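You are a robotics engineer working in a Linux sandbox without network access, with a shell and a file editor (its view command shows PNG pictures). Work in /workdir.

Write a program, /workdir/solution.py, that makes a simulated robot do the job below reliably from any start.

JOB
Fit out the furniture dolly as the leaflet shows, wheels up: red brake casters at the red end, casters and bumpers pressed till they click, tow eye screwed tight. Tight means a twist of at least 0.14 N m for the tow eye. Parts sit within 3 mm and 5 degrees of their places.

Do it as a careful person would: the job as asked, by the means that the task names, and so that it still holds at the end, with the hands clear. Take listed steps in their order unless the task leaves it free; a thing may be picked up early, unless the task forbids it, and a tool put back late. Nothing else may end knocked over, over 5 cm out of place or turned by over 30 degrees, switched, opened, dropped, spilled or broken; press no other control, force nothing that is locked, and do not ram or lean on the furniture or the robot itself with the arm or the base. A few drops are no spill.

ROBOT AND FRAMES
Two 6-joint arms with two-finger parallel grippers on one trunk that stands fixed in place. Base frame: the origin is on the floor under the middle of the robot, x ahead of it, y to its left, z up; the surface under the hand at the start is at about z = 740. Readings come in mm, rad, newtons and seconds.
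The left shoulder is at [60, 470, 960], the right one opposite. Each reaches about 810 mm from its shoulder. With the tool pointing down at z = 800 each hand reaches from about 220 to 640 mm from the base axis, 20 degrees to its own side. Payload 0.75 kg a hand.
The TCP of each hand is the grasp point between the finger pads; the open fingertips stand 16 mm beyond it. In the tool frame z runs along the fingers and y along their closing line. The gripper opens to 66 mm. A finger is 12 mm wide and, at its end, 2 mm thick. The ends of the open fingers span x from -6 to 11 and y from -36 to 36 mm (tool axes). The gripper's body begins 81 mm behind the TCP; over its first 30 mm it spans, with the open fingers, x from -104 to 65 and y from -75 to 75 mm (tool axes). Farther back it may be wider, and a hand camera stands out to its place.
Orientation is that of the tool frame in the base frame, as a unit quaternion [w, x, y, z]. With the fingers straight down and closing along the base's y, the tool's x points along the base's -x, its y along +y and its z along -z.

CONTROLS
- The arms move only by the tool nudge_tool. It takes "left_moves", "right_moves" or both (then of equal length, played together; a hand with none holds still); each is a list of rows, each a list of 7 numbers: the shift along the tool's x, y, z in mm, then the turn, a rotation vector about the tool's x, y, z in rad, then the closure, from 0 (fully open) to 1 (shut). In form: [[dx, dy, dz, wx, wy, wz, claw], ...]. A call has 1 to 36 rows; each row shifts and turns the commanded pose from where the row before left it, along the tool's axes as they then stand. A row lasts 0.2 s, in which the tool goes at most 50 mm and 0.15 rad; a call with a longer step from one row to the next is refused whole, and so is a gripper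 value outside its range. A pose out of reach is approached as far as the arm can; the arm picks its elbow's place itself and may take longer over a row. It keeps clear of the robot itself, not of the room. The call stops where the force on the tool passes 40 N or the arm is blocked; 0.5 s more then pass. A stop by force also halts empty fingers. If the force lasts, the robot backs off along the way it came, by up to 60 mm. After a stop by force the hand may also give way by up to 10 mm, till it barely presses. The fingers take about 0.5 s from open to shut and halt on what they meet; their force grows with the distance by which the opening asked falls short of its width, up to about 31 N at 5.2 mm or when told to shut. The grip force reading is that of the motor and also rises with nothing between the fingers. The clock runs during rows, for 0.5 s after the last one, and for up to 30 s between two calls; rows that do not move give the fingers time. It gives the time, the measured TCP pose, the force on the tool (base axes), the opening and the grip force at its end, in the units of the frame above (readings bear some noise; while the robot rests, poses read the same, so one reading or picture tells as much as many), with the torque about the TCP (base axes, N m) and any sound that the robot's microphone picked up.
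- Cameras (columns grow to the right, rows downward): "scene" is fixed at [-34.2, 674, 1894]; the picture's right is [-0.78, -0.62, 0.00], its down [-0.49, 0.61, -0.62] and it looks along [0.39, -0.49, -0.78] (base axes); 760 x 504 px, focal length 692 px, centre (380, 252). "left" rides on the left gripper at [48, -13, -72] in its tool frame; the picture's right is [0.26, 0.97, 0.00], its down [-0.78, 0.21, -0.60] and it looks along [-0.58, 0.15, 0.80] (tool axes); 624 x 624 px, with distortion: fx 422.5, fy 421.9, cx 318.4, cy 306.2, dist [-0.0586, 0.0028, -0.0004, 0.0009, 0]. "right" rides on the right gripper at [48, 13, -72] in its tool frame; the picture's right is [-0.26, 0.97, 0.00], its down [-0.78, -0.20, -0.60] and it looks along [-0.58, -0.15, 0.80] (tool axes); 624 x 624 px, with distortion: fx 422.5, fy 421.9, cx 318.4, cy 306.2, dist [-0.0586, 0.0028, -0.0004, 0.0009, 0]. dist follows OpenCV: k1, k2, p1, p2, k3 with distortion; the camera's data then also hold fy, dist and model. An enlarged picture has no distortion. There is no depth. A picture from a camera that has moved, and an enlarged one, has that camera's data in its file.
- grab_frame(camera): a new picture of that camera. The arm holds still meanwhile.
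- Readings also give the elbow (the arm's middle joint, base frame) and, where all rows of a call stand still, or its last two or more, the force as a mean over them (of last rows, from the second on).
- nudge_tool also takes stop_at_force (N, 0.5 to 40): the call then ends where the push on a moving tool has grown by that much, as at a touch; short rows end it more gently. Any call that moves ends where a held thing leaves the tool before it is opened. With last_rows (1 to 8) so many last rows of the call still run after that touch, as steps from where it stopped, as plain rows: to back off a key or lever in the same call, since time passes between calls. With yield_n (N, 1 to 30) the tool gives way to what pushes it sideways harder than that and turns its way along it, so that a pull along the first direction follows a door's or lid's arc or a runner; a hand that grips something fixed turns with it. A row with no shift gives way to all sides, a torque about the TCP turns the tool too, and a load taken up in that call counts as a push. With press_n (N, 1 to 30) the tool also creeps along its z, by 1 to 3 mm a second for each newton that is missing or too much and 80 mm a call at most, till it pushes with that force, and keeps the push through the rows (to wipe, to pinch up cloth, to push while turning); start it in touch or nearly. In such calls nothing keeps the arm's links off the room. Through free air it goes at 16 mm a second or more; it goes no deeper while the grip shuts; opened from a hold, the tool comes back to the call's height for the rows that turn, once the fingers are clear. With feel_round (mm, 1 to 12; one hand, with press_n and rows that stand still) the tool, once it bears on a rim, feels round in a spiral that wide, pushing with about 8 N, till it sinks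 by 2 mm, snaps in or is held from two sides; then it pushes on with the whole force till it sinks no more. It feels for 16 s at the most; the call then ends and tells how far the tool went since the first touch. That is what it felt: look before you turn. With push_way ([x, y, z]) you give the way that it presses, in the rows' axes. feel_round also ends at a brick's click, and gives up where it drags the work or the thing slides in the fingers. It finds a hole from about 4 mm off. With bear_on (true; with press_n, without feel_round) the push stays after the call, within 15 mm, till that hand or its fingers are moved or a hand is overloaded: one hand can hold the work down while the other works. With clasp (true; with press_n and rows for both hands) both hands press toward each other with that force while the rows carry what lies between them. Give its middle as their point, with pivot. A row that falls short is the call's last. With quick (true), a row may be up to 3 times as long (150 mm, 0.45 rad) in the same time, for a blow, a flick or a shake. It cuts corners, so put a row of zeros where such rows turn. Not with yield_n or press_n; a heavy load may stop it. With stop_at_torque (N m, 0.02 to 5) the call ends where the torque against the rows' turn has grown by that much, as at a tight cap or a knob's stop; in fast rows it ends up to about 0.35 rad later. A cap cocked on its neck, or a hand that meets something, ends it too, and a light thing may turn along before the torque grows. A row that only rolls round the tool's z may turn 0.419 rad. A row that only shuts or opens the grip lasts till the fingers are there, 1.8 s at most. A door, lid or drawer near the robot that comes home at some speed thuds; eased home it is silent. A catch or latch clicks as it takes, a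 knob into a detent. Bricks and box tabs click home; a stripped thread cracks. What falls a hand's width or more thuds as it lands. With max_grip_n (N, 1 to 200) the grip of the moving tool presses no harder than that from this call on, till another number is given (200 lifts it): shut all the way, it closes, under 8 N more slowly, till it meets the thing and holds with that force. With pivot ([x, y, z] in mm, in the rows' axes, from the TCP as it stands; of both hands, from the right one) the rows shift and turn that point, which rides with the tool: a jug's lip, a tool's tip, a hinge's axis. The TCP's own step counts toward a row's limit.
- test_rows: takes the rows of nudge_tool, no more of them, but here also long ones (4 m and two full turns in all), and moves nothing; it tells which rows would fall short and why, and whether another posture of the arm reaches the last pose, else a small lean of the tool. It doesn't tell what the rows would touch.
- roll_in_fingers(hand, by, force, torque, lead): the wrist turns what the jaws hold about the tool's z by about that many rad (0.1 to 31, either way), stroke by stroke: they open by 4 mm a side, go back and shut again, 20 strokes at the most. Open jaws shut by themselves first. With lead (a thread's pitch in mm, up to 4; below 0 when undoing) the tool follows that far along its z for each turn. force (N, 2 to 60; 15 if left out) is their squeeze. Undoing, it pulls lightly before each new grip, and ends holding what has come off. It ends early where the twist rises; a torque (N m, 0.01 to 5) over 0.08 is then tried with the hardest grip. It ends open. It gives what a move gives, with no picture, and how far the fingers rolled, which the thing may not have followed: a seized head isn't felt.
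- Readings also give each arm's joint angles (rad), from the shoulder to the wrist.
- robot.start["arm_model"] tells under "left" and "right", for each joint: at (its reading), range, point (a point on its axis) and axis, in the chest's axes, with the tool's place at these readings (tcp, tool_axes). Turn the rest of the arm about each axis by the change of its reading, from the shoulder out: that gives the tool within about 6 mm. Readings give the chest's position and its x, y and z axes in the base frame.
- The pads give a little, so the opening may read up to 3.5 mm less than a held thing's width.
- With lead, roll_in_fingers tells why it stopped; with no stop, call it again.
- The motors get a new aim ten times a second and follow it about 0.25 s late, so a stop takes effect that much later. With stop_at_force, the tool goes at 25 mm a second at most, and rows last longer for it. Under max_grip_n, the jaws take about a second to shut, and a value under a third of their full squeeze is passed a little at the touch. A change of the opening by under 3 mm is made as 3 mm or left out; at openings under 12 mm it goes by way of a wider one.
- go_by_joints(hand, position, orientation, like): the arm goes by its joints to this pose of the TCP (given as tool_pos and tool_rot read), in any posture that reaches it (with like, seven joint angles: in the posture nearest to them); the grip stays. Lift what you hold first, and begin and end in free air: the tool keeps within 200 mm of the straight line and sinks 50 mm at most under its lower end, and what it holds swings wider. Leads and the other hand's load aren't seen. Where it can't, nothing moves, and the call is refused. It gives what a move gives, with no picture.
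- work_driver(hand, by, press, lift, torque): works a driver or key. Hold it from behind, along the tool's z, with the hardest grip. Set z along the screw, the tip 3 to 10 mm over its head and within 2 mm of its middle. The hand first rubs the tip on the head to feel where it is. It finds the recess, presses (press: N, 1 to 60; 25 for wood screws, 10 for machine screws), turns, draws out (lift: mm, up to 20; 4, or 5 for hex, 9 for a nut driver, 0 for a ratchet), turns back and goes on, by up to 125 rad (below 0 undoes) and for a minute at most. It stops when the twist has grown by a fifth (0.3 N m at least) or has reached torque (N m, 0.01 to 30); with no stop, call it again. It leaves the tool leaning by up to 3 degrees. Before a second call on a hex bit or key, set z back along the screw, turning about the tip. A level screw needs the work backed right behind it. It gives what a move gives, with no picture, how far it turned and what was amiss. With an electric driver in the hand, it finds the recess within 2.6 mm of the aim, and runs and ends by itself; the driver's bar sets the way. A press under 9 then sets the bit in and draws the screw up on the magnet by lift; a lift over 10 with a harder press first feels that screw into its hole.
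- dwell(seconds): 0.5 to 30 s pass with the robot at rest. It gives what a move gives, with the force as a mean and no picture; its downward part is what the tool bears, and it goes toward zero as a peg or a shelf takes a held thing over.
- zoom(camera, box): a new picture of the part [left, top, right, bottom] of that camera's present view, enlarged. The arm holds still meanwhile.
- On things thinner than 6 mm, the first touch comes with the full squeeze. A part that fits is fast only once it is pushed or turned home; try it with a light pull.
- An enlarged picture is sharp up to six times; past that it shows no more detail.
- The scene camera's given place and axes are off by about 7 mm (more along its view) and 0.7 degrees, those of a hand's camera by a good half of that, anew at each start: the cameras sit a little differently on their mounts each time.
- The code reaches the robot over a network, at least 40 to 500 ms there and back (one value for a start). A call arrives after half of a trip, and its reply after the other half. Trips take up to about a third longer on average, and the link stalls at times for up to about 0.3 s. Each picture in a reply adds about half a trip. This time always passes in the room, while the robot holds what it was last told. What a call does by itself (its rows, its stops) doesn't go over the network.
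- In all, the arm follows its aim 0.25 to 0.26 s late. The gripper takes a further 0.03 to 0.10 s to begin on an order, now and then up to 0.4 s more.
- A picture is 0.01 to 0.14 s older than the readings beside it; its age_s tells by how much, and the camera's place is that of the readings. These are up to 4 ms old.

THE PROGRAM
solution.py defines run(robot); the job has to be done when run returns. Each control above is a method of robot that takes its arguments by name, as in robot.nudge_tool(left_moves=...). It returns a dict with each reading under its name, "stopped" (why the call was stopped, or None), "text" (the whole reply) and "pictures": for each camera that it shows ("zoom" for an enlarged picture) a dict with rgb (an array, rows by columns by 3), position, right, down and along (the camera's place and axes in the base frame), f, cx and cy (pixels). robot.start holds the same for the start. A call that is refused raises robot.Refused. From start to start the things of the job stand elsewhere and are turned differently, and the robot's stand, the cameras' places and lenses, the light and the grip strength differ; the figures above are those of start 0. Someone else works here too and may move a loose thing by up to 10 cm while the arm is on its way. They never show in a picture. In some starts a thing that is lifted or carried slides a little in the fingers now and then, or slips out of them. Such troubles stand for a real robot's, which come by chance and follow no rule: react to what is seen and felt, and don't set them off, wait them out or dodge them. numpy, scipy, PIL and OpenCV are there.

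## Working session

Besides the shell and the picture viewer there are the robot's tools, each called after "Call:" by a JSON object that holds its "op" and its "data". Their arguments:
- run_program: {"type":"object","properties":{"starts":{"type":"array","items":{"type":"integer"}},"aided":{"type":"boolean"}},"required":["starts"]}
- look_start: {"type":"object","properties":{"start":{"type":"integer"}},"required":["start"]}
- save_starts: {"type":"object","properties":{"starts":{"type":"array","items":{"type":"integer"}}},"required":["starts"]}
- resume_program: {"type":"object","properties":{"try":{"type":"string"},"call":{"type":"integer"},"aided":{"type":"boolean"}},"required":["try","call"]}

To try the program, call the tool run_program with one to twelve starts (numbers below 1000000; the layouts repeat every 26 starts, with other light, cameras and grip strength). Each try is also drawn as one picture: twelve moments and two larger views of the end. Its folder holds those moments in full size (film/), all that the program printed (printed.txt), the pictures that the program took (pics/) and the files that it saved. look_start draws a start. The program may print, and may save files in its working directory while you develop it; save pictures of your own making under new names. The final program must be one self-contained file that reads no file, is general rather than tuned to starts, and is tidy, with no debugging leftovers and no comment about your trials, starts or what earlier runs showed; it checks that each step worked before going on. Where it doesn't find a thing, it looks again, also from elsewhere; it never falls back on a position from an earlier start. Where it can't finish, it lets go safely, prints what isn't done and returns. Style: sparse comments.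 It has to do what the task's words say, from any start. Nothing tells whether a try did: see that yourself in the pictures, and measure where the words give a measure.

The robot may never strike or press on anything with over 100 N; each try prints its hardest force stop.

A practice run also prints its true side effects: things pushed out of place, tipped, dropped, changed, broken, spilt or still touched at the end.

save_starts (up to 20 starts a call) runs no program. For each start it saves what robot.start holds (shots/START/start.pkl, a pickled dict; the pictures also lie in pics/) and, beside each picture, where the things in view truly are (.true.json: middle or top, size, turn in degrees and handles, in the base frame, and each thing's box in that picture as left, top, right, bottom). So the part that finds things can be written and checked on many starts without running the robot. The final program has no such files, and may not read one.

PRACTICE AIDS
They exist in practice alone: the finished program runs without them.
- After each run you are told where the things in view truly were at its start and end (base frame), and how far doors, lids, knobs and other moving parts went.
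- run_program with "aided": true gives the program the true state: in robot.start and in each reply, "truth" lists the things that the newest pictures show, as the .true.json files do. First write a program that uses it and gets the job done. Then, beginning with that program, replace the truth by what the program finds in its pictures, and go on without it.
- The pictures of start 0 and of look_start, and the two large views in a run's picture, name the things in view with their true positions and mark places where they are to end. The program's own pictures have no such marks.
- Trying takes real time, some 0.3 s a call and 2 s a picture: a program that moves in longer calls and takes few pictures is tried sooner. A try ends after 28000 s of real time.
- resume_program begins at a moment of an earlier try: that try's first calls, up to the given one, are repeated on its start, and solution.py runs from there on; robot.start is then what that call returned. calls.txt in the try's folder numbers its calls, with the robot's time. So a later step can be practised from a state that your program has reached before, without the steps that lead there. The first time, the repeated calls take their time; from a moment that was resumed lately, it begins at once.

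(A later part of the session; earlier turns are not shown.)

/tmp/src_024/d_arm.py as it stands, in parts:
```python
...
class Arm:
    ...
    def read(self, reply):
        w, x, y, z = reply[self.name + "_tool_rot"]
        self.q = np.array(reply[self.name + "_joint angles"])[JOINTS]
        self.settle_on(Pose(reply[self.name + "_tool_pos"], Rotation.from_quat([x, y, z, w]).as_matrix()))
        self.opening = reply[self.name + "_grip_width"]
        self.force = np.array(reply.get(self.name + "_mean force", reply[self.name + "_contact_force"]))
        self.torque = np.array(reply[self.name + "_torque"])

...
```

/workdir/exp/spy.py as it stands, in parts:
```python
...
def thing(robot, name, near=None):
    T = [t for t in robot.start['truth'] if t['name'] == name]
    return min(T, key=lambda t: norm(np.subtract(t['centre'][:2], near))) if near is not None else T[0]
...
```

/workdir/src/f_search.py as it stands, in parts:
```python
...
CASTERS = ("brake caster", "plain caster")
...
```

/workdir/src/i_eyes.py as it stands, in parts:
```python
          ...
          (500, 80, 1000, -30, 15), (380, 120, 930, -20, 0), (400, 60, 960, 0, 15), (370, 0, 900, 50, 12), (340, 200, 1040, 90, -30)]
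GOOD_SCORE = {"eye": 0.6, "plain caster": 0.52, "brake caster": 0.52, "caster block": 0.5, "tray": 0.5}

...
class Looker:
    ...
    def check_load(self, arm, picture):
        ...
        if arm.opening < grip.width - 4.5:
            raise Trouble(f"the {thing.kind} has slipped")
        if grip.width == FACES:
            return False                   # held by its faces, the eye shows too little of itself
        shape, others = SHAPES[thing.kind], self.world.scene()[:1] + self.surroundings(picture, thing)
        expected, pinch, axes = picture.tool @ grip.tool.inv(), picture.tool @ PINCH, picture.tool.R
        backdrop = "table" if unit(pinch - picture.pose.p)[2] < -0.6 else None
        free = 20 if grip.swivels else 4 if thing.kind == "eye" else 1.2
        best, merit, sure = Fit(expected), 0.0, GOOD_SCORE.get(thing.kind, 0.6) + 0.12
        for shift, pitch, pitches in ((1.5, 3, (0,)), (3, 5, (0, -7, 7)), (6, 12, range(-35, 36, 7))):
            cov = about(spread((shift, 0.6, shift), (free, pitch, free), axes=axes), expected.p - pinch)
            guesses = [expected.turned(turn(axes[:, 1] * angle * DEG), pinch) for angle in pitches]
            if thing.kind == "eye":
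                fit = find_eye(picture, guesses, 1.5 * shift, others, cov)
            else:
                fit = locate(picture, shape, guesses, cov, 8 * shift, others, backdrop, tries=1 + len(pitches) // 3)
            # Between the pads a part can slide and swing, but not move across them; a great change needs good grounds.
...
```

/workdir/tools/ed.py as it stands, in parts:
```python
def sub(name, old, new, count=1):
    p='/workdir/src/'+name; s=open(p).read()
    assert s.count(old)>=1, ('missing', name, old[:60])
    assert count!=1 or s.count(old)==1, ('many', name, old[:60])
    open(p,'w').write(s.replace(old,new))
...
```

View /tmp/a.png

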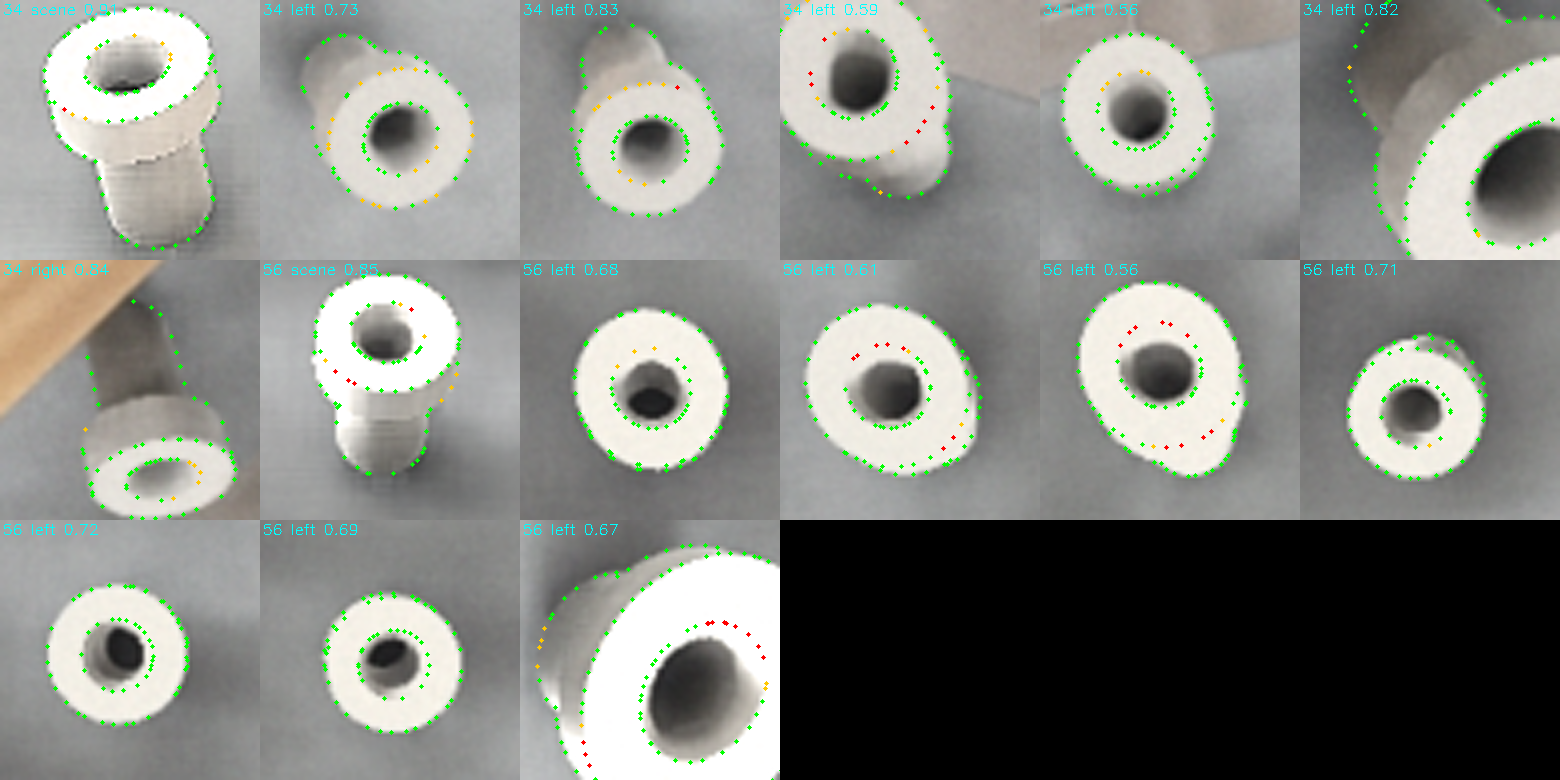

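```bash
cd /workdir; cat > /tmp/e6.py <<'EOF'
exec(open('/workdir/tools/ed.py').read())
sub('i_eyes.py','GOOD_SCORE = {"eye": 0.6, "plain caster"','GOOD_SCORE = {"bushing": 0.52, "plain caster"')
sub('i_eyes.py','GOOD_SCORE.get(thing.kind, 0.6) + 0.12','0.64 if thing.kind in CASTERS else 0.72')
EOF
python3 /tmp/e6.py; grep -n "GOOD_SCORE\|good(" src/*.py; tools/mk.sh; cp -r src /tmp/src_026
```

```text
src/i_eyes.py:10:GOOD_SCORE = {"bushing": 0.52, "plain caster": 0.52, "brake caster": 0.52, "caster block": 0.5, "tray": 0.5}
src/i_eyes.py:13:def good(kind, fit):
src/i_eyes.py:14:    return fit.score > GOOD_SCORE.get(kind, 0.6) and fit.count > 20
src/i_eyes.py:139:        if not good(block.kind, fit):
src/i_eyes.py:152:                if good(thing.kind, fit):
src/i_eyes.py:160:        if not good(thing.kind, best) or tilt_of(thing.pose.R) > 30 * DEG and best.score < 0.85:
src/i_eyes.py:163:                close = norm(find.fit.pose.p - thing.pose.p) < (60 if good(thing.kind, best) else 200)
src/i_eyes.py:166:            if not good(thing.kind, best):
src/j_hands.py:40:        if not good(thing.kind, fit) and not unmoved:
src/j_hands.py:255:        if fit.score > GOOD_SCORE.get(thing.kind, 0.6) - 0.1 and tilt_of(fit.pose.R) < 6 * DEG and norm((fit.pose.p - pose.p)[:2]) < 3.5:
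src/j_hands.py:319:        if good("eye", fit) and norm((fit.pose.p - axis)[:2]) < 3.5:
```

Call:
{"op": "run_program", "data": {"starts": [39,45,92,93,95,119,121], "aided": true}}

```text
start 39: the program ran to its end; ended at 1633 s after 789 calls; force stops 0; side effects: none; picture: runs/026_start39/film.png
truly, at the start (base frame, mm): dolly frame middle [467.0, -21.0, 760.0], turned 167.0 degrees; caster bushing middle [329.0, 298.0, 759.0], turned 129.0 degrees; caster bushing middle [465.0, 169.0, 764.0], turned -159.0 degrees; caster bushing middle [606.0, 233.0, 759.0], turned -66.0 degrees; caster bushing middle [632.0, 173.0, 759.0], turned -13.0 degrees; plain caster middle [463.0, -202.0, 756.0], turned 84.0 degrees; plain caster middle [482.0, -366.0, 784.0], turned 3.0 degrees; brake caster middle [569.0, -292.0, 784.0], turned 3.0 degrees; brake caster middle [572.0, -362.0, 784.0], turned 3.0 degrees; end bumper middle [330.0, 186.0, 753.0], turned -21.0 degrees; end bumper middle [344.0, -248.0, 753.0], turned 135.0 degrees; tow eye middle [545.0, 234.0, 789.0], turned -90.0 degrees; bushing block middle [490.0, 235.0, 757.0], turned -90.0 degrees; caster wheel middle [497.0, -194.0, 753.0], turned to 0.0 degrees (shut 0.0, open 360.0); caster wheel middle [571.0, -292.0, 817.0], turned to 0.0 degrees (shut 0.0, open 360.0); caster wheel middle [494.0, -366.0, 817.0], turned to -0.0 degrees (shut 0.0, open 360.0)
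truly, at the end (base frame, mm): dolly frame middle [405.0, -21.0, 760.0], turned 168.0 degrees; caster bushing middle [509.0, -129.0, 772.0], turned -48.0 degrees; caster bushing middle [265.0, -75.0, 772.0], turned 55.0 degrees; caster bushing middle [545.0, 32.0, 772.0], turned -92.0 degrees; caster bushing middle [301.0, 87.0, 772.0], turned -159.0 degrees; plain caster middle [511.0, -127.0, 801.0], turned 45.0 degrees; plain caster middle [546.0, 35.0, 801.0], turned 48.0 degrees; brake caster middle [304.0, 98.0, 801.0], turned 73.0 degrees; brake caster middle [273.0, -66.0, 801.0], turned 47.0 degrees; end bumper middle [256.0, 12.0, 775.0], turned -13.0 degrees; end bumper middle [553.0, -54.0, 775.0], turned -12.0 degrees; tow eye middle [423.0, 59.0, 796.0], turned -73.0 degrees; worn brake middle [330.0, -575.0, 756.0], turned 90.0 degrees; scrap tray middle [480.0, -472.0, 754.0], turned -90.0 degrees; tension knob middle [330.0, -670.0, 752.0], turned 90.0 degrees; caster block middle [510.0, -331.0, 757.0], turned -90.0 degrees
truly, parts that move: caster wheel turns from 0 (shut) to 360 (open) degrees: 0 at the start, 0 to 0 on the way, 0 at the end; caster wheel turns from 0 (shut) to 360 (open) degrees: 0 at the start, 0 to 0 on the way, 0 at the end; caster wheel turns from 0 (shut) to 360 (open) degrees: -0 at the start, -0 to -0 on the way, 0 at the end; caster wheel turns from 0 (shut) to 360 (open) degrees: -0 at the start, -0 to -0 on the way, -0 at the end; caster wheel turns from 0 (shut) to 360 (open) degrees: 0 at the start, 0 to 0 on the way, 0 at the end; caster wheel turns from 0 (shut) to 360 (open) degrees: 0 at the start, 0 to 0 on the way, 0 at the end; caster wheel turns from 0 (shut) to 360 (open) degrees: -0 at the start, -0 to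 -0 on the way, -0 at the end; caster wheel turns from 0 (shut) to 360 (open) degrees: 0 at the start, 0 to 0 on the way, -0 at the end
The dolly is fitted out.

start 45: the program ran to its end; ended at 1199 s after 579 calls; force stops 0; side effects: none; picture: runs/026_start45/film.png
truly, at the start (base frame, mm): dolly frame middle [578.0, 35.0, 760.0], turned 177.0 degrees; caster bushing middle [447.0, 233.0, 759.0], turned -10.0 degrees; caster bushing middle [449.0, -145.0, 759.0], turned 38.0 degrees; caster bushing middle [347.0, 288.0, 759.0], turned 30.0 degrees; caster bushing middle [571.0, 305.0, 759.0], turned 126.0 degrees; plain caster middle [483.0, -304.0, 784.0], turned 12.0 degrees; plain caster middle [497.0, -372.0, 784.0], turned 12.0 degrees; brake caster middle [520.0, -170.0, 754.0], turned -4.0 degrees; brake caster middle [585.0, -354.0, 784.0], turned 12.0 degrees; end bumper middle [361.0, 211.0, 753.0], turned 137.0 degrees; end bumper middle [349.0, -213.0, 753.0], turned -142.0 degrees; tow eye middle [630.0, 230.0, 789.0], turned -88.0 degrees; bushing block middle [575.0, 229.0, 757.0], turned -88.0 degrees; caster wheel middle [494.0, -301.0, 817.0], turned to -0.0 degrees (shut 0.0, open 360.0); caster wheel middle [520.0, -203.0, 754.0], turned to -0.0 degrees (shut 0.0, open 360.0); caster wheel middle [508.0, -370.0, 817.0], turned to -0.0 degrees (shut 0.0, open 360.0)
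truly, at the end (base frame, mm): dolly frame middle [473.0, 38.0, 760.0], turned 171.0 degrees; caster bushing middle [609.0, 100.0, 772.0], turned -153.0 degrees; caster bushing middle [583.0, -63.0, 772.0], turned 138.0 degrees; caster bushing middle [336.0, -24.0, 772.0], turned -85.0 degrees; caster bushing middle [362.0, 139.0, 772.0], turned -46.0 degrees; plain caster middle [611.0, 98.0, 801.0], turned -45.0 degrees; plain caster middle [584.0, -61.0, 801.0], turned 75.0 degrees; brake caster middle [341.0, -36.0, 801.0], turned -68.0 degrees; brake caster middle [362.0, 126.0, 801.0], turned -91.0 degrees; end bumper middle [323.0, 61.0, 775.0], turned -9.0 degrees; end bumper middle [623.0, 14.0, 775.0], turned -9.0 degrees; tow eye middle [485.0, 119.0, 796.0], turned 140.0 degrees; worn brake middle [380.0, -575.0, 756.0], turned 90.0 degrees; tension knob middle [380.0, -670.0, 752.0], turned 90.0 degrees; scrap tray middle [530.0, -472.0, 754.0], turned -90.0 degrees; caster block middle [519.0, -332.0, 757.0], turned -79.0 degrees
truly, parts that move: caster wheel turns from 0 (shut) to 360 (open) degrees: -0 at the start, -0 to -0 on the way, -0 at the end; caster wheel turns from 0 (shut) to 360 (open) degrees: -0 at the start, -0 to -0 on the way, -0 at the end; caster wheel turns from 0 (shut) to 360 (open) degrees: -0 at the start, -0 to -0 on the way, -0 at the end; caster wheel turns from 0 (shut) to 360 (open) degrees: -0 at the start, -1 to -0 on the way, -1 at the end; caster wheel turns from 0 (shut) to 360 (open) degrees: 0 at the start, 0 to 0 on the way, -0 at the end; caster wheel turns from 0 (shut) to 360 (open) degrees: 0 at the start, 0 to 0 on the way, 0 at the end; caster wheel turns from 0 (shut) to 360 (open) degrees: -0 at the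 start, -0 to -0 on the way, -0 at the end; caster wheel turns from 0 (shut) to 360 (open) degrees: -0 at the start, -0 to -0 on the way, -0 at the end
The dolly is fitted out.

start 92: the program ran to its end; ended at 1935 s after 720 calls; force stops 0; side effects: none; picture: runs/026_start92/film.png
truly, at the start (base frame, mm): dolly frame middle [527.0, -51.0, 760.0], turned -1.0 degrees; caster bushing middle [302.0, 247.0, 759.0], turned -138.0 degrees; caster bushing middle [285.0, -52.0, 759.0], turned 42.0 degrees; caster bushing middle [284.0, 42.0, 759.0], turned -77.0 degrees; caster bushing middle [650.0, 140.0, 759.0], turned 179.0 degrees; plain caster middle [425.0, -216.0, 775.0], turned -94.0 degrees; plain caster middle [481.0, -387.0, 756.0], turned 54.0 degrees; brake caster middle [532.0, -255.0, 784.0], turned 0.0 degrees; brake caster middle [532.0, -325.0, 784.0], turned 0.0 degrees; end bumper middle [348.0, 165.0, 753.0], turned 126.0 degrees; end bumper middle [311.0, -218.0, 753.0], turned 16.0 degrees; tow eye middle [557.0, 212.0, 789.0], turned -83.0 degrees; bushing block middle [503.0, 206.0, 757.0], turned -83.0 degrees; caster wheel middle [435.0, -240.0, 799.0], turned to -2.8 degrees (shut 0.0, open 360.0); caster wheel middle [534.0, -255.0, 817.0], turned to 0.0 degrees (shut 0.0, open 360.0); caster wheel middle [534.0, -325.0, 817.0], turned to 0.0 degrees (shut 0.0, open 360.0)
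truly, at the end (base frame, mm): dolly frame middle [408.0, -11.0, 760.0], turned -23.0 degrees; caster bushing middle [555.0, 15.0, 772.0], turned 13.0 degrees; caster bushing middle [490.0, -136.0, 772.0], turned -81.0 degrees; caster bushing middle [260.0, -36.0, 772.0], turned -151.0 degrees; caster bushing middle [326.0, 115.0, 772.0], turned 39.0 degrees; plain caster middle [328.0, 117.0, 801.0], turned 48.0 degrees; plain caster middle [262.0, -38.0, 801.0], turned -47.0 degrees; brake caster middle [563.0, 24.0, 801.0], turned 49.0 degrees; brake caster middle [501.0, -131.0, 801.0], turned 24.0 degrees; end bumper middle [547.0, -71.0, 775.0], turned -24.0 degrees; end bumper middle [269.0, 50.0, 775.0], turned -23.0 degrees; tow eye middle [375.0, -87.0, 796.0], turned -135.0 degrees; worn brake middle [330.0, -575.0, 756.0], turned 90.0 degrees; scrap tray middle [480.0, -472.0, 754.0], turned -90.0 degrees; tension knob middle [330.0, -670.0, 752.0], turned 90.0 degrees; caster block middle [478.0, -286.0, 757.0], turned -92.0 degrees
truly, parts that move: caster wheel turns from 0 (shut) to 360 (open) degrees: -2.8 at the start, -2.8 to -2.8 on the way, -2.8 at the end; caster wheel turns from 0 (shut) to 360 (open) degrees: 0 at the start, 0 to 0 on the way, 0 at the end; caster wheel turns from 0 (shut) to 360 (open) degrees: 0 at the start, 0 to 0 on the way, 0 at the end; caster wheel turns from 0 (shut) to 360 (open) degrees: -2.8 at the start, -2.8 to 0 on the way, -2.8 at the end; caster wheel turns from 0 (shut) to 360 (open) degrees: -0.3 at the start, -0.3 to -0.3 on the way, -0.3 at the end; caster wheel turns from 0 (shut) to 360 (open) degrees: -2.8 at the start, -2.8 to -2.8 on the way, -2.8 at the end; caster wheel turns from 0 (shut) to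 360 (open) degrees: -2.8 at the start, -2.8 to -2.8 on the way, -2.8 at the end; caster wheel turns from 0 (shut) to 360 (open) degrees: -2.8 at the start, -2.8 to -2.8 on the way, -2.8 at the end
The dolly is fitted out.

start 93: the program ran to its end; ended at 1167 s after 502 calls; force stops 0; side effects: none; picture: runs/026_start93/film.png
truly, at the start (base frame, mm): dolly frame middle [553.0, 11.0, 760.0], turned -97.0 degrees; caster bushing middle [663.0, 237.0, 759.0], turned -68.0 degrees; caster bushing middle [376.0, 134.0, 759.0], turned -147.0 degrees; caster bushing middle [311.0, 166.0, 759.0], turned -4.0 degrees; caster bushing middle [456.0, 360.0, 759.0], turned -24.0 degrees; plain caster middle [493.0, -205.0, 784.0], turned 0.0 degrees; plain caster middle [493.0, -275.0, 784.0], turned 0.0 degrees; brake caster middle [582.0, -205.0, 784.0], turned 0.0 degrees; brake caster middle [569.0, -345.0, 767.0], turned -119.0 degrees; end bumper middle [354.0, 270.0, 753.0], turned 134.0 degrees; end bumper middle [357.0, -159.0, 753.0], turned 166.0 degrees; tow eye middle [603.0, 260.0, 789.0], turned -92.0 degrees; bushing block middle [548.0, 262.0, 757.0], turned -92.0 degrees; caster wheel middle [504.0, -205.0, 817.0], turned to -0.0 degrees (shut 0.0, open 360.0); caster wheel middle [504.0, -275.0, 817.0], turned to -0.0 degrees (shut 0.0, open 360.0); caster wheel middle [584.0, -205.0, 817.0], turned to 0.0 degrees (shut 0.0, open 360.0)
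truly, at the end (base frame, mm): dolly frame middle [399.0, -4.0, 760.0], turned -84.0 degrees; caster bushing middle [304.0, 111.0, 772.0], turned 161.0 degrees; caster bushing middle [467.0, 129.0, 772.0], turned -154.0 degrees; caster bushing middle [495.0, -119.0, 772.0], turned -40.0 degrees; caster bushing middle [331.0, -138.0, 772.0], turned 176.0 degrees; plain caster middle [469.0, 132.0, 801.0], turned 62.0 degrees; plain caster middle [305.0, 113.0, 801.0], turned 60.0 degrees; brake caster middle [505.0, -112.0, 801.0], turned 36.0 degrees; brake caster middle [337.0, -127.0, 801.0], turned 60.0 degrees; end bumper middle [382.0, 147.0, 775.0], turned -83.0 degrees; end bumper middle [416.0, -155.0, 775.0], turned 97.0 degrees; tow eye middle [318.0, -14.0, 796.0], turned -74.0 degrees; worn brake middle [380.0, -525.0, 756.0], turned 90.0 degrees; tension knob middle [380.0, -620.0, 752.0], turned 90.0 degrees; scrap tray middle [530.0, -424.0, 754.0], turned -91.0 degrees; film dispenser stand middle [505.0, -575.0, 817.0], turned -90.0 degrees
truly, parts that move: caster wheel turns from 0 (shut) to 360 (open) degrees: -0 at the start, -0 to -0 on the way, -0 at the end; caster wheel turns from 0 (shut) to 360 (open) degrees: -0 at the start, -0 to -0 on the way, 0 at the end; caster wheel turns from 0 (shut) to 360 (open) degrees: 0 at the start, 0 to 0 on the way, 0 at the end; caster wheel turns from 0 (shut) to 360 (open) degrees: -0 at the start, -0 to 2.5 on the way, 2.5 at the end; caster wheel turns from 0 (shut) to 360 (open) degrees: 2.5 at the start, 2.5 to 2.5 on the way, 2.5 at the end; caster wheel turns from 0 (shut) to 360 (open) degrees: 0 at the start, 0 to 0 on the way, 0 at the end; caster wheel turns from 0 (shut) to 360 (open)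 degrees: 0 at the start, 0 to 0 on the way, 0 at the end; caster wheel turns from 0 (shut) to 360 (open) degrees: -0 at the start, -0 to -0 on the way, -0 at the end
The dolly is fitted out.

start 95: the program ran to its end; ended at 1151 s after 574 calls; force stops 0; side effects: none; picture: runs/026_start95/film.png
truly, at the start (base frame, mm): dolly frame middle [555.0, 10.0, 760.0], turned -178.0 degrees; caster bushing middle [340.0, -53.0, 759.0], turned -172.0 degrees; caster bushing middle [366.0, 289.0, 759.0], turned -30.0 degrees; caster bushing middle [385.0, 225.0, 759.0], turned -85.0 degrees; caster bushing middle [612.0, 304.0, 759.0], turned 81.0 degrees; plain caster middle [575.0, -197.0, 784.0], turned -26.0 degrees; plain caster middle [536.0, -300.0, 776.0], turned 70.0 degrees; brake caster middle [655.0, -236.0, 784.0], turned -26.0 degrees; brake caster middle [624.0, -299.0, 784.0], turned -26.0 degrees; end bumper middle [361.0, 171.0, 753.0], turned -84.0 degrees; end bumper middle [436.0, -156.0, 753.0], turned 87.0 degrees; tow eye middle [607.0, 213.0, 789.0], turned -82.0 degrees; caster wheel middle [585.0, -202.0, 817.0], turned to -0.0 degrees (shut 0.0, open 360.0); caster wheel middle [555.0, -282.0, 799.0], turned to -0.3 degrees (shut 0.0, open 360.0); bushing block middle [553.0, 207.0, 757.0], turned -82.0 degrees; caster block middle [593.0, -245.0, 757.0], turned -116.0 degrees
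truly, at the end (base frame, mm): dolly frame middle [443.0, -53.0, 760.0], turned -172.0 degrees; caster bushing middle [330.0, -152.0, 772.0], turned -152.0 degrees; caster bushing middle [309.0, 12.0, 772.0], turned 80.0 degrees; caster bushing middle [556.0, 45.0, 772.0], turned 174.0 degrees; caster bushing middle [578.0, -118.0, 772.0], turned 62.0 degrees; plain caster middle [558.0, 47.0, 801.0], turned 43.0 degrees; plain caster middle [581.0, -117.0, 801.0], turned 19.0 degrees; brake caster middle [333.0, -163.0, 801.0], turned -77.0 degrees; end bumper middle [293.0, -73.0, 775.0], turned -172.0 degrees; end bumper middle [594.0, -33.0, 775.0], turned -172.0 degrees; tow eye middle [432.0, 29.0, 796.0], turned 112.0 degrees; worn brake middle [380.0, -575.0, 756.0], turned 90.0 degrees; caster wheel middle [334.0, -165.0, 834.0], turned to -0.0 degrees (shut 0.0, open 360.0); tension knob middle [380.0, -670.0, 752.0], turned 90.0 degrees; scrap tray middle [530.0, -472.0, 754.0], turned -90.0 degrees; film dispenser stand middle [505.0, -625.0, 817.0], turned -90.0 degrees
truly, parts that move: caster wheel turns from 0 (shut) to 360 (open) degrees: -0 at the start, -0 to -0 on the way, -0 at the end; caster wheel turns from 0 (shut) to 360 (open) degrees: -0.3 at the start, -0.3 to -0.3 on the way, -0.3 at the end; caster wheel turns from 0 (shut) to 360 (open) degrees: -0 at the start, -0.3 to -0 on the way, -0 at the end; caster wheel turns from 0 (shut) to 360 (open) degrees: 0 at the start, 0 to 0 on the way, 0 at the end; caster wheel turns from 0 (shut) to 360 (open) degrees: 0 at the start, 0 to 0 on the way, 0 at the end; caster wheel turns from 0 (shut) to 360 (open) degrees: 0 at the start, 0 to 0 on the way, 0 at the end; caster wheel turns from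 0 (shut) to 360 (open) degrees: -0 at the start, -0 to -0 on the way, -0 at the end; caster wheel turns from 0 (shut) to 360 (open) degrees: -0.1 at the start, -0.1 to -0.1 on the way, -0.1 at the end
The dolly is fitted out.

start 119: the program ran to its end; ended at 1206 s after 584 calls; force stops 0; side effects: none; picture: runs/026_start119/film.png
truly, at the start (base frame, mm): dolly frame middle [553.0, 11.0, 760.0], turned -97.0 degrees; caster bushing middle [663.0, 237.0, 759.0], turned -68.0 degrees; caster bushing middle [376.0, 134.0, 759.0], turned -147.0 degrees; caster bushing middle [311.0, 166.0, 759.0], turned -4.0 degrees; caster bushing middle [456.0, 360.0, 759.0], turned -24.0 degrees; plain caster middle [493.0, -205.0, 784.0], turned 0.0 degrees; plain caster middle [493.0, -275.0, 784.0], turned 0.0 degrees; brake caster middle [582.0, -205.0, 784.0], turned 0.0 degrees; brake caster middle [569.0, -345.0, 767.0], turned -119.0 degrees; end bumper middle [354.0, 270.0, 753.0], turned 134.0 degrees; end bumper middle [357.0, -159.0, 753.0], turned 166.0 degrees; tow eye middle [603.0, 260.0, 789.0], turned -92.0 degrees; caster wheel middle [504.0, -205.0, 817.0], turned to -0.0 degrees (shut 0.0, open 360.0); bushing block middle [548.0, 262.0, 757.0], turned -92.0 degrees; caster wheel middle [504.0, -275.0, 817.0], turned to -0.0 degrees (shut 0.0, open 360.0); caster wheel middle [584.0, -205.0, 817.0], turned to 0.0 degrees (shut 0.0, open 360.0)
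truly, at the end (base frame, mm): dolly frame middle [412.0, 10.0, 760.0], turned -84.0 degrees; caster bushing middle [317.0, 126.0, 772.0], turned 32.0 degrees; caster bushing middle [481.0, 144.0, 772.0], turned -12.0 degrees; caster bushing middle [507.0, -105.0, 772.0], turned -62.0 degrees; caster bushing middle [342.0, -123.0, 772.0], turned 86.0 degrees; plain caster middle [482.0, 146.0, 801.0], turned 60.0 degrees; plain caster middle [318.0, 128.0, 801.0], turned 59.0 degrees; brake caster middle [517.0, -98.0, 801.0], turned 35.0 degrees; brake caster middle [349.0, -112.0, 801.0], turned 60.0 degrees; end bumper middle [396.0, 162.0, 775.0], turned -84.0 degrees; end bumper middle [428.0, -141.0, 775.0], turned 96.0 degrees; tow eye middle [330.0, 2.0, 796.0], turned 84.0 degrees; worn brake middle [380.0, -525.0, 756.0], turned 90.0 degrees; tension knob middle [380.0, -620.0, 752.0], turned 90.0 degrees; scrap tray middle [530.0, -424.0, 754.0], turned -91.0 degrees; caster wheel middle [324.0, 138.0, 834.0], turned to -0.0 degrees (shut 0.0, open 360.0)
truly, parts that move: caster wheel turns from 0 (shut) to 360 (open) degrees: -0 at the start, -0 to -0 on the way, -0 at the end; caster wheel turns from 0 (shut) to 360 (open) degrees: -0 at the start, -0 to -0 on the way, -0 at the end; caster wheel turns from 0 (shut) to 360 (open) degrees: 0 at the start, 0 to 0 on the way, 0 at the end; caster wheel turns from 0 (shut) to 360 (open) degrees: -0 at the start, -0 to 2.5 on the way, -0 at the end; caster wheel turns from 0 (shut) to 360 (open) degrees: 2.5 at the start, 2.5 to 2.5 on the way, 2.5 at the end; caster wheel turns from 0 (shut) to 360 (open) degrees: -0 at the start, -0 to -0 on the way, -0 at the end; caster wheel turns from 0 (shut) to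 360 (open) degrees: 0 at the start, 0 to 0 on the way, 0 at the end; caster wheel turns from 0 (shut) to 360 (open) degrees: -0 at the start, -0 to -0 on the way, -0 at the end
The dolly is fitted out.

start 121: the program ran to its end; ended at 1277 s after 572 calls; force stops 0; side effects: none; picture: runs/026_start121/film.png
truly, at the start (base frame, mm): dolly frame middle [555.0, 10.0, 760.0], turned -178.0 degrees; caster bushing middle [340.0, -53.0, 759.0], turned -172.0 degrees; caster bushing middle [366.0, 289.0, 759.0], turned -30.0 degrees; caster bushing middle [385.0, 225.0, 759.0], turned -85.0 degrees; caster bushing middle [612.0, 304.0, 759.0], turned 81.0 degrees; plain caster middle [575.0, -197.0, 784.0], turned -26.0 degrees; plain caster middle [536.0, -300.0, 776.0], turned 70.0 degrees; brake caster middle [655.0, -236.0, 784.0], turned -26.0 degrees; brake caster middle [624.0, -299.0, 784.0], turned -26.0 degrees; end bumper middle [361.0, 171.0, 753.0], turned -84.0 degrees; end bumper middle [436.0, -156.0, 753.0], turned 87.0 degrees; tow eye middle [607.0, 213.0, 789.0], turned -82.0 degrees; caster wheel middle [585.0, -202.0, 817.0], turned to -0.0 degrees (shut 0.0, open 360.0); bushing block middle [553.0, 207.0, 757.0], turned -82.0 degrees; caster wheel middle [555.0, -282.0, 799.0], turned to -0.3 degrees (shut 0.0, open 360.0); caster block middle [593.0, -245.0, 757.0], turned -116.0 degrees
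truly, at the end (base frame, mm): dolly frame middle [446.0, -63.0, 760.0], turned -164.0 degrees; caster bushing middle [543.0, 51.0, 772.0], turned 71.0 degrees; caster bushing middle [347.0, -176.0, 772.0], turned 53.0 degrees; caster bushing middle [303.0, -17.0, 772.0], turned -112.0 degrees; plain caster middle [545.0, 53.0, 801.0], turned 52.0 degrees; plain caster middle [590.0, -106.0, 801.0], turned 52.0 degrees; brake caster middle [314.0, -21.0, 801.0], turned -20.0 degrees; brake caster middle [352.0, -187.0, 801.0], turned -69.0 degrees; end bumper middle [299.0, -104.0, 775.0], turned -165.0 degrees; end bumper middle [592.0, -21.0, 775.0], turned -164.0 degrees; tow eye middle [423.0, 17.0, 796.0], turned 145.0 degrees; worn brake middle [380.0, -575.0, 756.0], turned 90.0 degrees; caster wheel middle [353.0, -189.0, 834.0], turned to -1.5 degrees (shut 0.0, open 360.0); tension knob middle [380.0, -670.0, 752.0], turned 90.0 degrees; scrap tray middle [530.0, -472.0, 754.0], turned -90.0 degrees; film dispenser stand middle [505.0, -625.0, 817.0], turned -90.0 degrees
truly, parts that move: caster wheel turns from 0 (shut) to 360 (open) degrees: -0 at the start, -0 to -0 on the way, 0 at the end; caster wheel turns from 0 (shut) to 360 (open) degrees: -0.3 at the start, -0.3 to -0.3 on the way, -0.3 at the end; caster wheel turns from 0 (shut) to 360 (open) degrees: -0 at the start, -1.6 to -0 on the way, -1.5 at the end; caster wheel turns from 0 (shut) to 360 (open) degrees: 0 at the start, 0 to 0 on the way, 0 at the end; caster wheel turns from 0 (shut) to 360 (open) degrees: 0 at the start, 0 to 0 on the way, 0 at the end; caster wheel turns from 0 (shut) to 360 (open) degrees: -0 at the start, -0 to -0 on the way, -0 at the end; caster wheel turns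 from 0 (shut) to 360 (open) degrees: -0.2 at the start, -0.2 to -0.2 on the way, -0.2 at the end; caster wheel turns from 0 (shut) to 360 (open) degrees: -0 at the start, -0 to -0 on the way, -0 at the end
The dolly is fitted out.
```

```bash
cd /workdir; cat tools/brief.py; for s in 39 45 92 93 95 119 121; do echo "== $s"; grep -i "trouble\|lost\|slid\|pop\|thud" runs/026_start$s/trace.txt | cut -c1-170 | head -14; done
```

```text
import sys,re,collections
# per-step summary of a trace: calls used, wriggles, stirs, troubles
for run in sys.argv[1:]:
    print('---',run); cur=None; out=[]
    def flush(n):
        if cur: out.append('%d+%d %s %s %s'%(cur['n'],n-cur['n'],cur['k'],' '.join(cur['ev']),' '.join('%s%d'%kv for kv in cur['c'].items())))
    n=0
    for l in open(f'/workdir/runs/{run}/trace.txt'):
        m=re.match(r'\s*(\d+)\s+(\d+)\s+(.*)',l)
        if not m: out.append(l.rstrip()[:150]); continue
        n=int(m[1]); t=m[3]
        if t.startswith('=== fill'): flush(n); cur=dict(n=n,k=re.sub(r' cpu.*','',t[9:]).replace(' caster',''),ev=[],c=collections.Counter()); continue
        if t.startswith('END'): flush(n); cur=None; out.append('%s t=%s'%(t,m[2]))
        if t.startswith('frame (') and 'missing []' not in t: out.append(t)
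        if not cur: continue
        w=t.split()[0]
        if w=='cheapest' and not cur['ev']: cur['ev'].append(re.sub(r'cheapest seat(\[.*?\]) = \((\S+).*',r'\1 c\2',t).replace(', ',','))
        if w=='first' : cur['g']=t
        if w=='take' and '=' not in t: cur['ev'].append('T')
        if w=='next': cur['ev'].append(re.sub(r'next (\w)\w+ = \(\S+ (\w).*',r'\1\2',t))
        if w in('slide_frame','screw_on','lay_down','scene_views') and '=' not in t: cur['ev'].append(w)
        if w=='!!': cur['ev'].append('!'+' '.join(t.split()[2:9]).replace('the ','')+'!')
        if w=='HEARD' and 'snap' not in t: cur['ev'].append(t)
        if w=='STOPPED' and 'torque' not in t and 'twist' not in t: cur['ev'].append('STOP:'+t[40:70])
        if w in('stir:','wriggle') and '=' not in t: cur['c'][w[:4]]+=1
        if w in('press_home','drop_in','screw_in') and t.endswith('False'): cur['ev'].append('FALSE')
    print('\n'.join(out))
== 39
  80  240   slide_frame (468,-22,0|167/0)->(408,-22,0|167/0)['(70,-82,-696|0/164)', '(-62,82,-699|180/148)']
 496 1070    !! Trouble enter the bushing does not go into its hole
== 45
  67  158   slide_frame (579,40,0|177/0)->(459,55,0|149/0)['(-32,-82,-696|0/148)', '(76,82,-697|180/164)']
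 514 1047   slide_frame (460,56,0|152/0)->(475,41,0|173/0)['(0,-82,-696|0/164)', '(76,82,-697|180/164)']
== 92
  78  241   slide_frame (525,-52,0|-1/0)->(480,-82,0|-15/0)['(-8,82,-699|-0/148)', '(-108,-82,-696|180/148)']
 214  519   slide_frame (480,-83,0|-14/0)->(375,22,0|-28/0)['(-3,82,-696|180/148)', '(-111,-82,-697|-0/164)']
 233  560   slide_frame (379,17,0|-25/0)->(364,32,0|-25/0)['(-67,82,-696|180/180)', '(67,-82,-696|-0/180)']
 418  993   slide_frame (363,32,0|-23/0)->(408,-13,0|-23/0)['(-67,82,-696|180/180)', '(67,-82,-696|-0/180)']
 531 1220   !! Trouble grasp the plain caster is not where it was
 594 1581   !! Trouble grasp the plain caster is not where it was
== 93
  86  219   slide_frame (556,11,0|-97/0)->(451,26,0|-90/0)['(-111,-82,-697|-0/164)', '(105,-82,-696|0/164)']
 367  896   slide_frame (449,26,0|-91/0)->(404,-4,0|-84/0)['(-73,82,-696|180/148)', '(70,-82,-696|0/164)']
== 95
  90  191   slide_frame (560,7,0|-178/0)->(425,22,0|154/0)['(3,-82,-696|0/148)', '(111,82,-697|180/164)']
 343  728   slide_frame (426,20,0|154/0)->(456,5,0|168/0)['(67,-82,-696|-0/180)', '(-62,82,-699|180/148)']
 413  847   slide_frame (452,4,0|167/0)->(452,-56,0|-172/0)['(76,-82,-697|180/164)', '(-62,82,-699|180/148)']
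 475  973   !! Trouble grasp the plain caster is not between the fingers
 484 1003  !! Trouble take stopped in row 3 (right hand): the held thing left the tool; the commanded pose 
== 119
  70  177   slide_frame (553,12,0|-97/0)->(508,27,0|-90/0)['(-111,-82,-697|-0/164)', '(105,-82,-696|0/164)']
 410  885   slide_frame (506,27,0|-91/0)->(416,12,0|-84/0)['(-108,-82,-696|-0/180)', '(105,-82,-696|0/164)']
== 121
  84  208   slide_frame (558,11,0|-178/0)->(453,11,0|161/0)['(-27,-82,-699|180/148)', '(73,82,-696|0/148)']
 392  904   slide_frame (453,12,0|162/0)->(453,-63,0|-163/0)['(76,-82,-697|180/164)', '(-32,82,-696|0/148)']
 519 1148    !! Trouble approach stopped in row 12 (right hand): the held thing left the tool; the commanded pose
```

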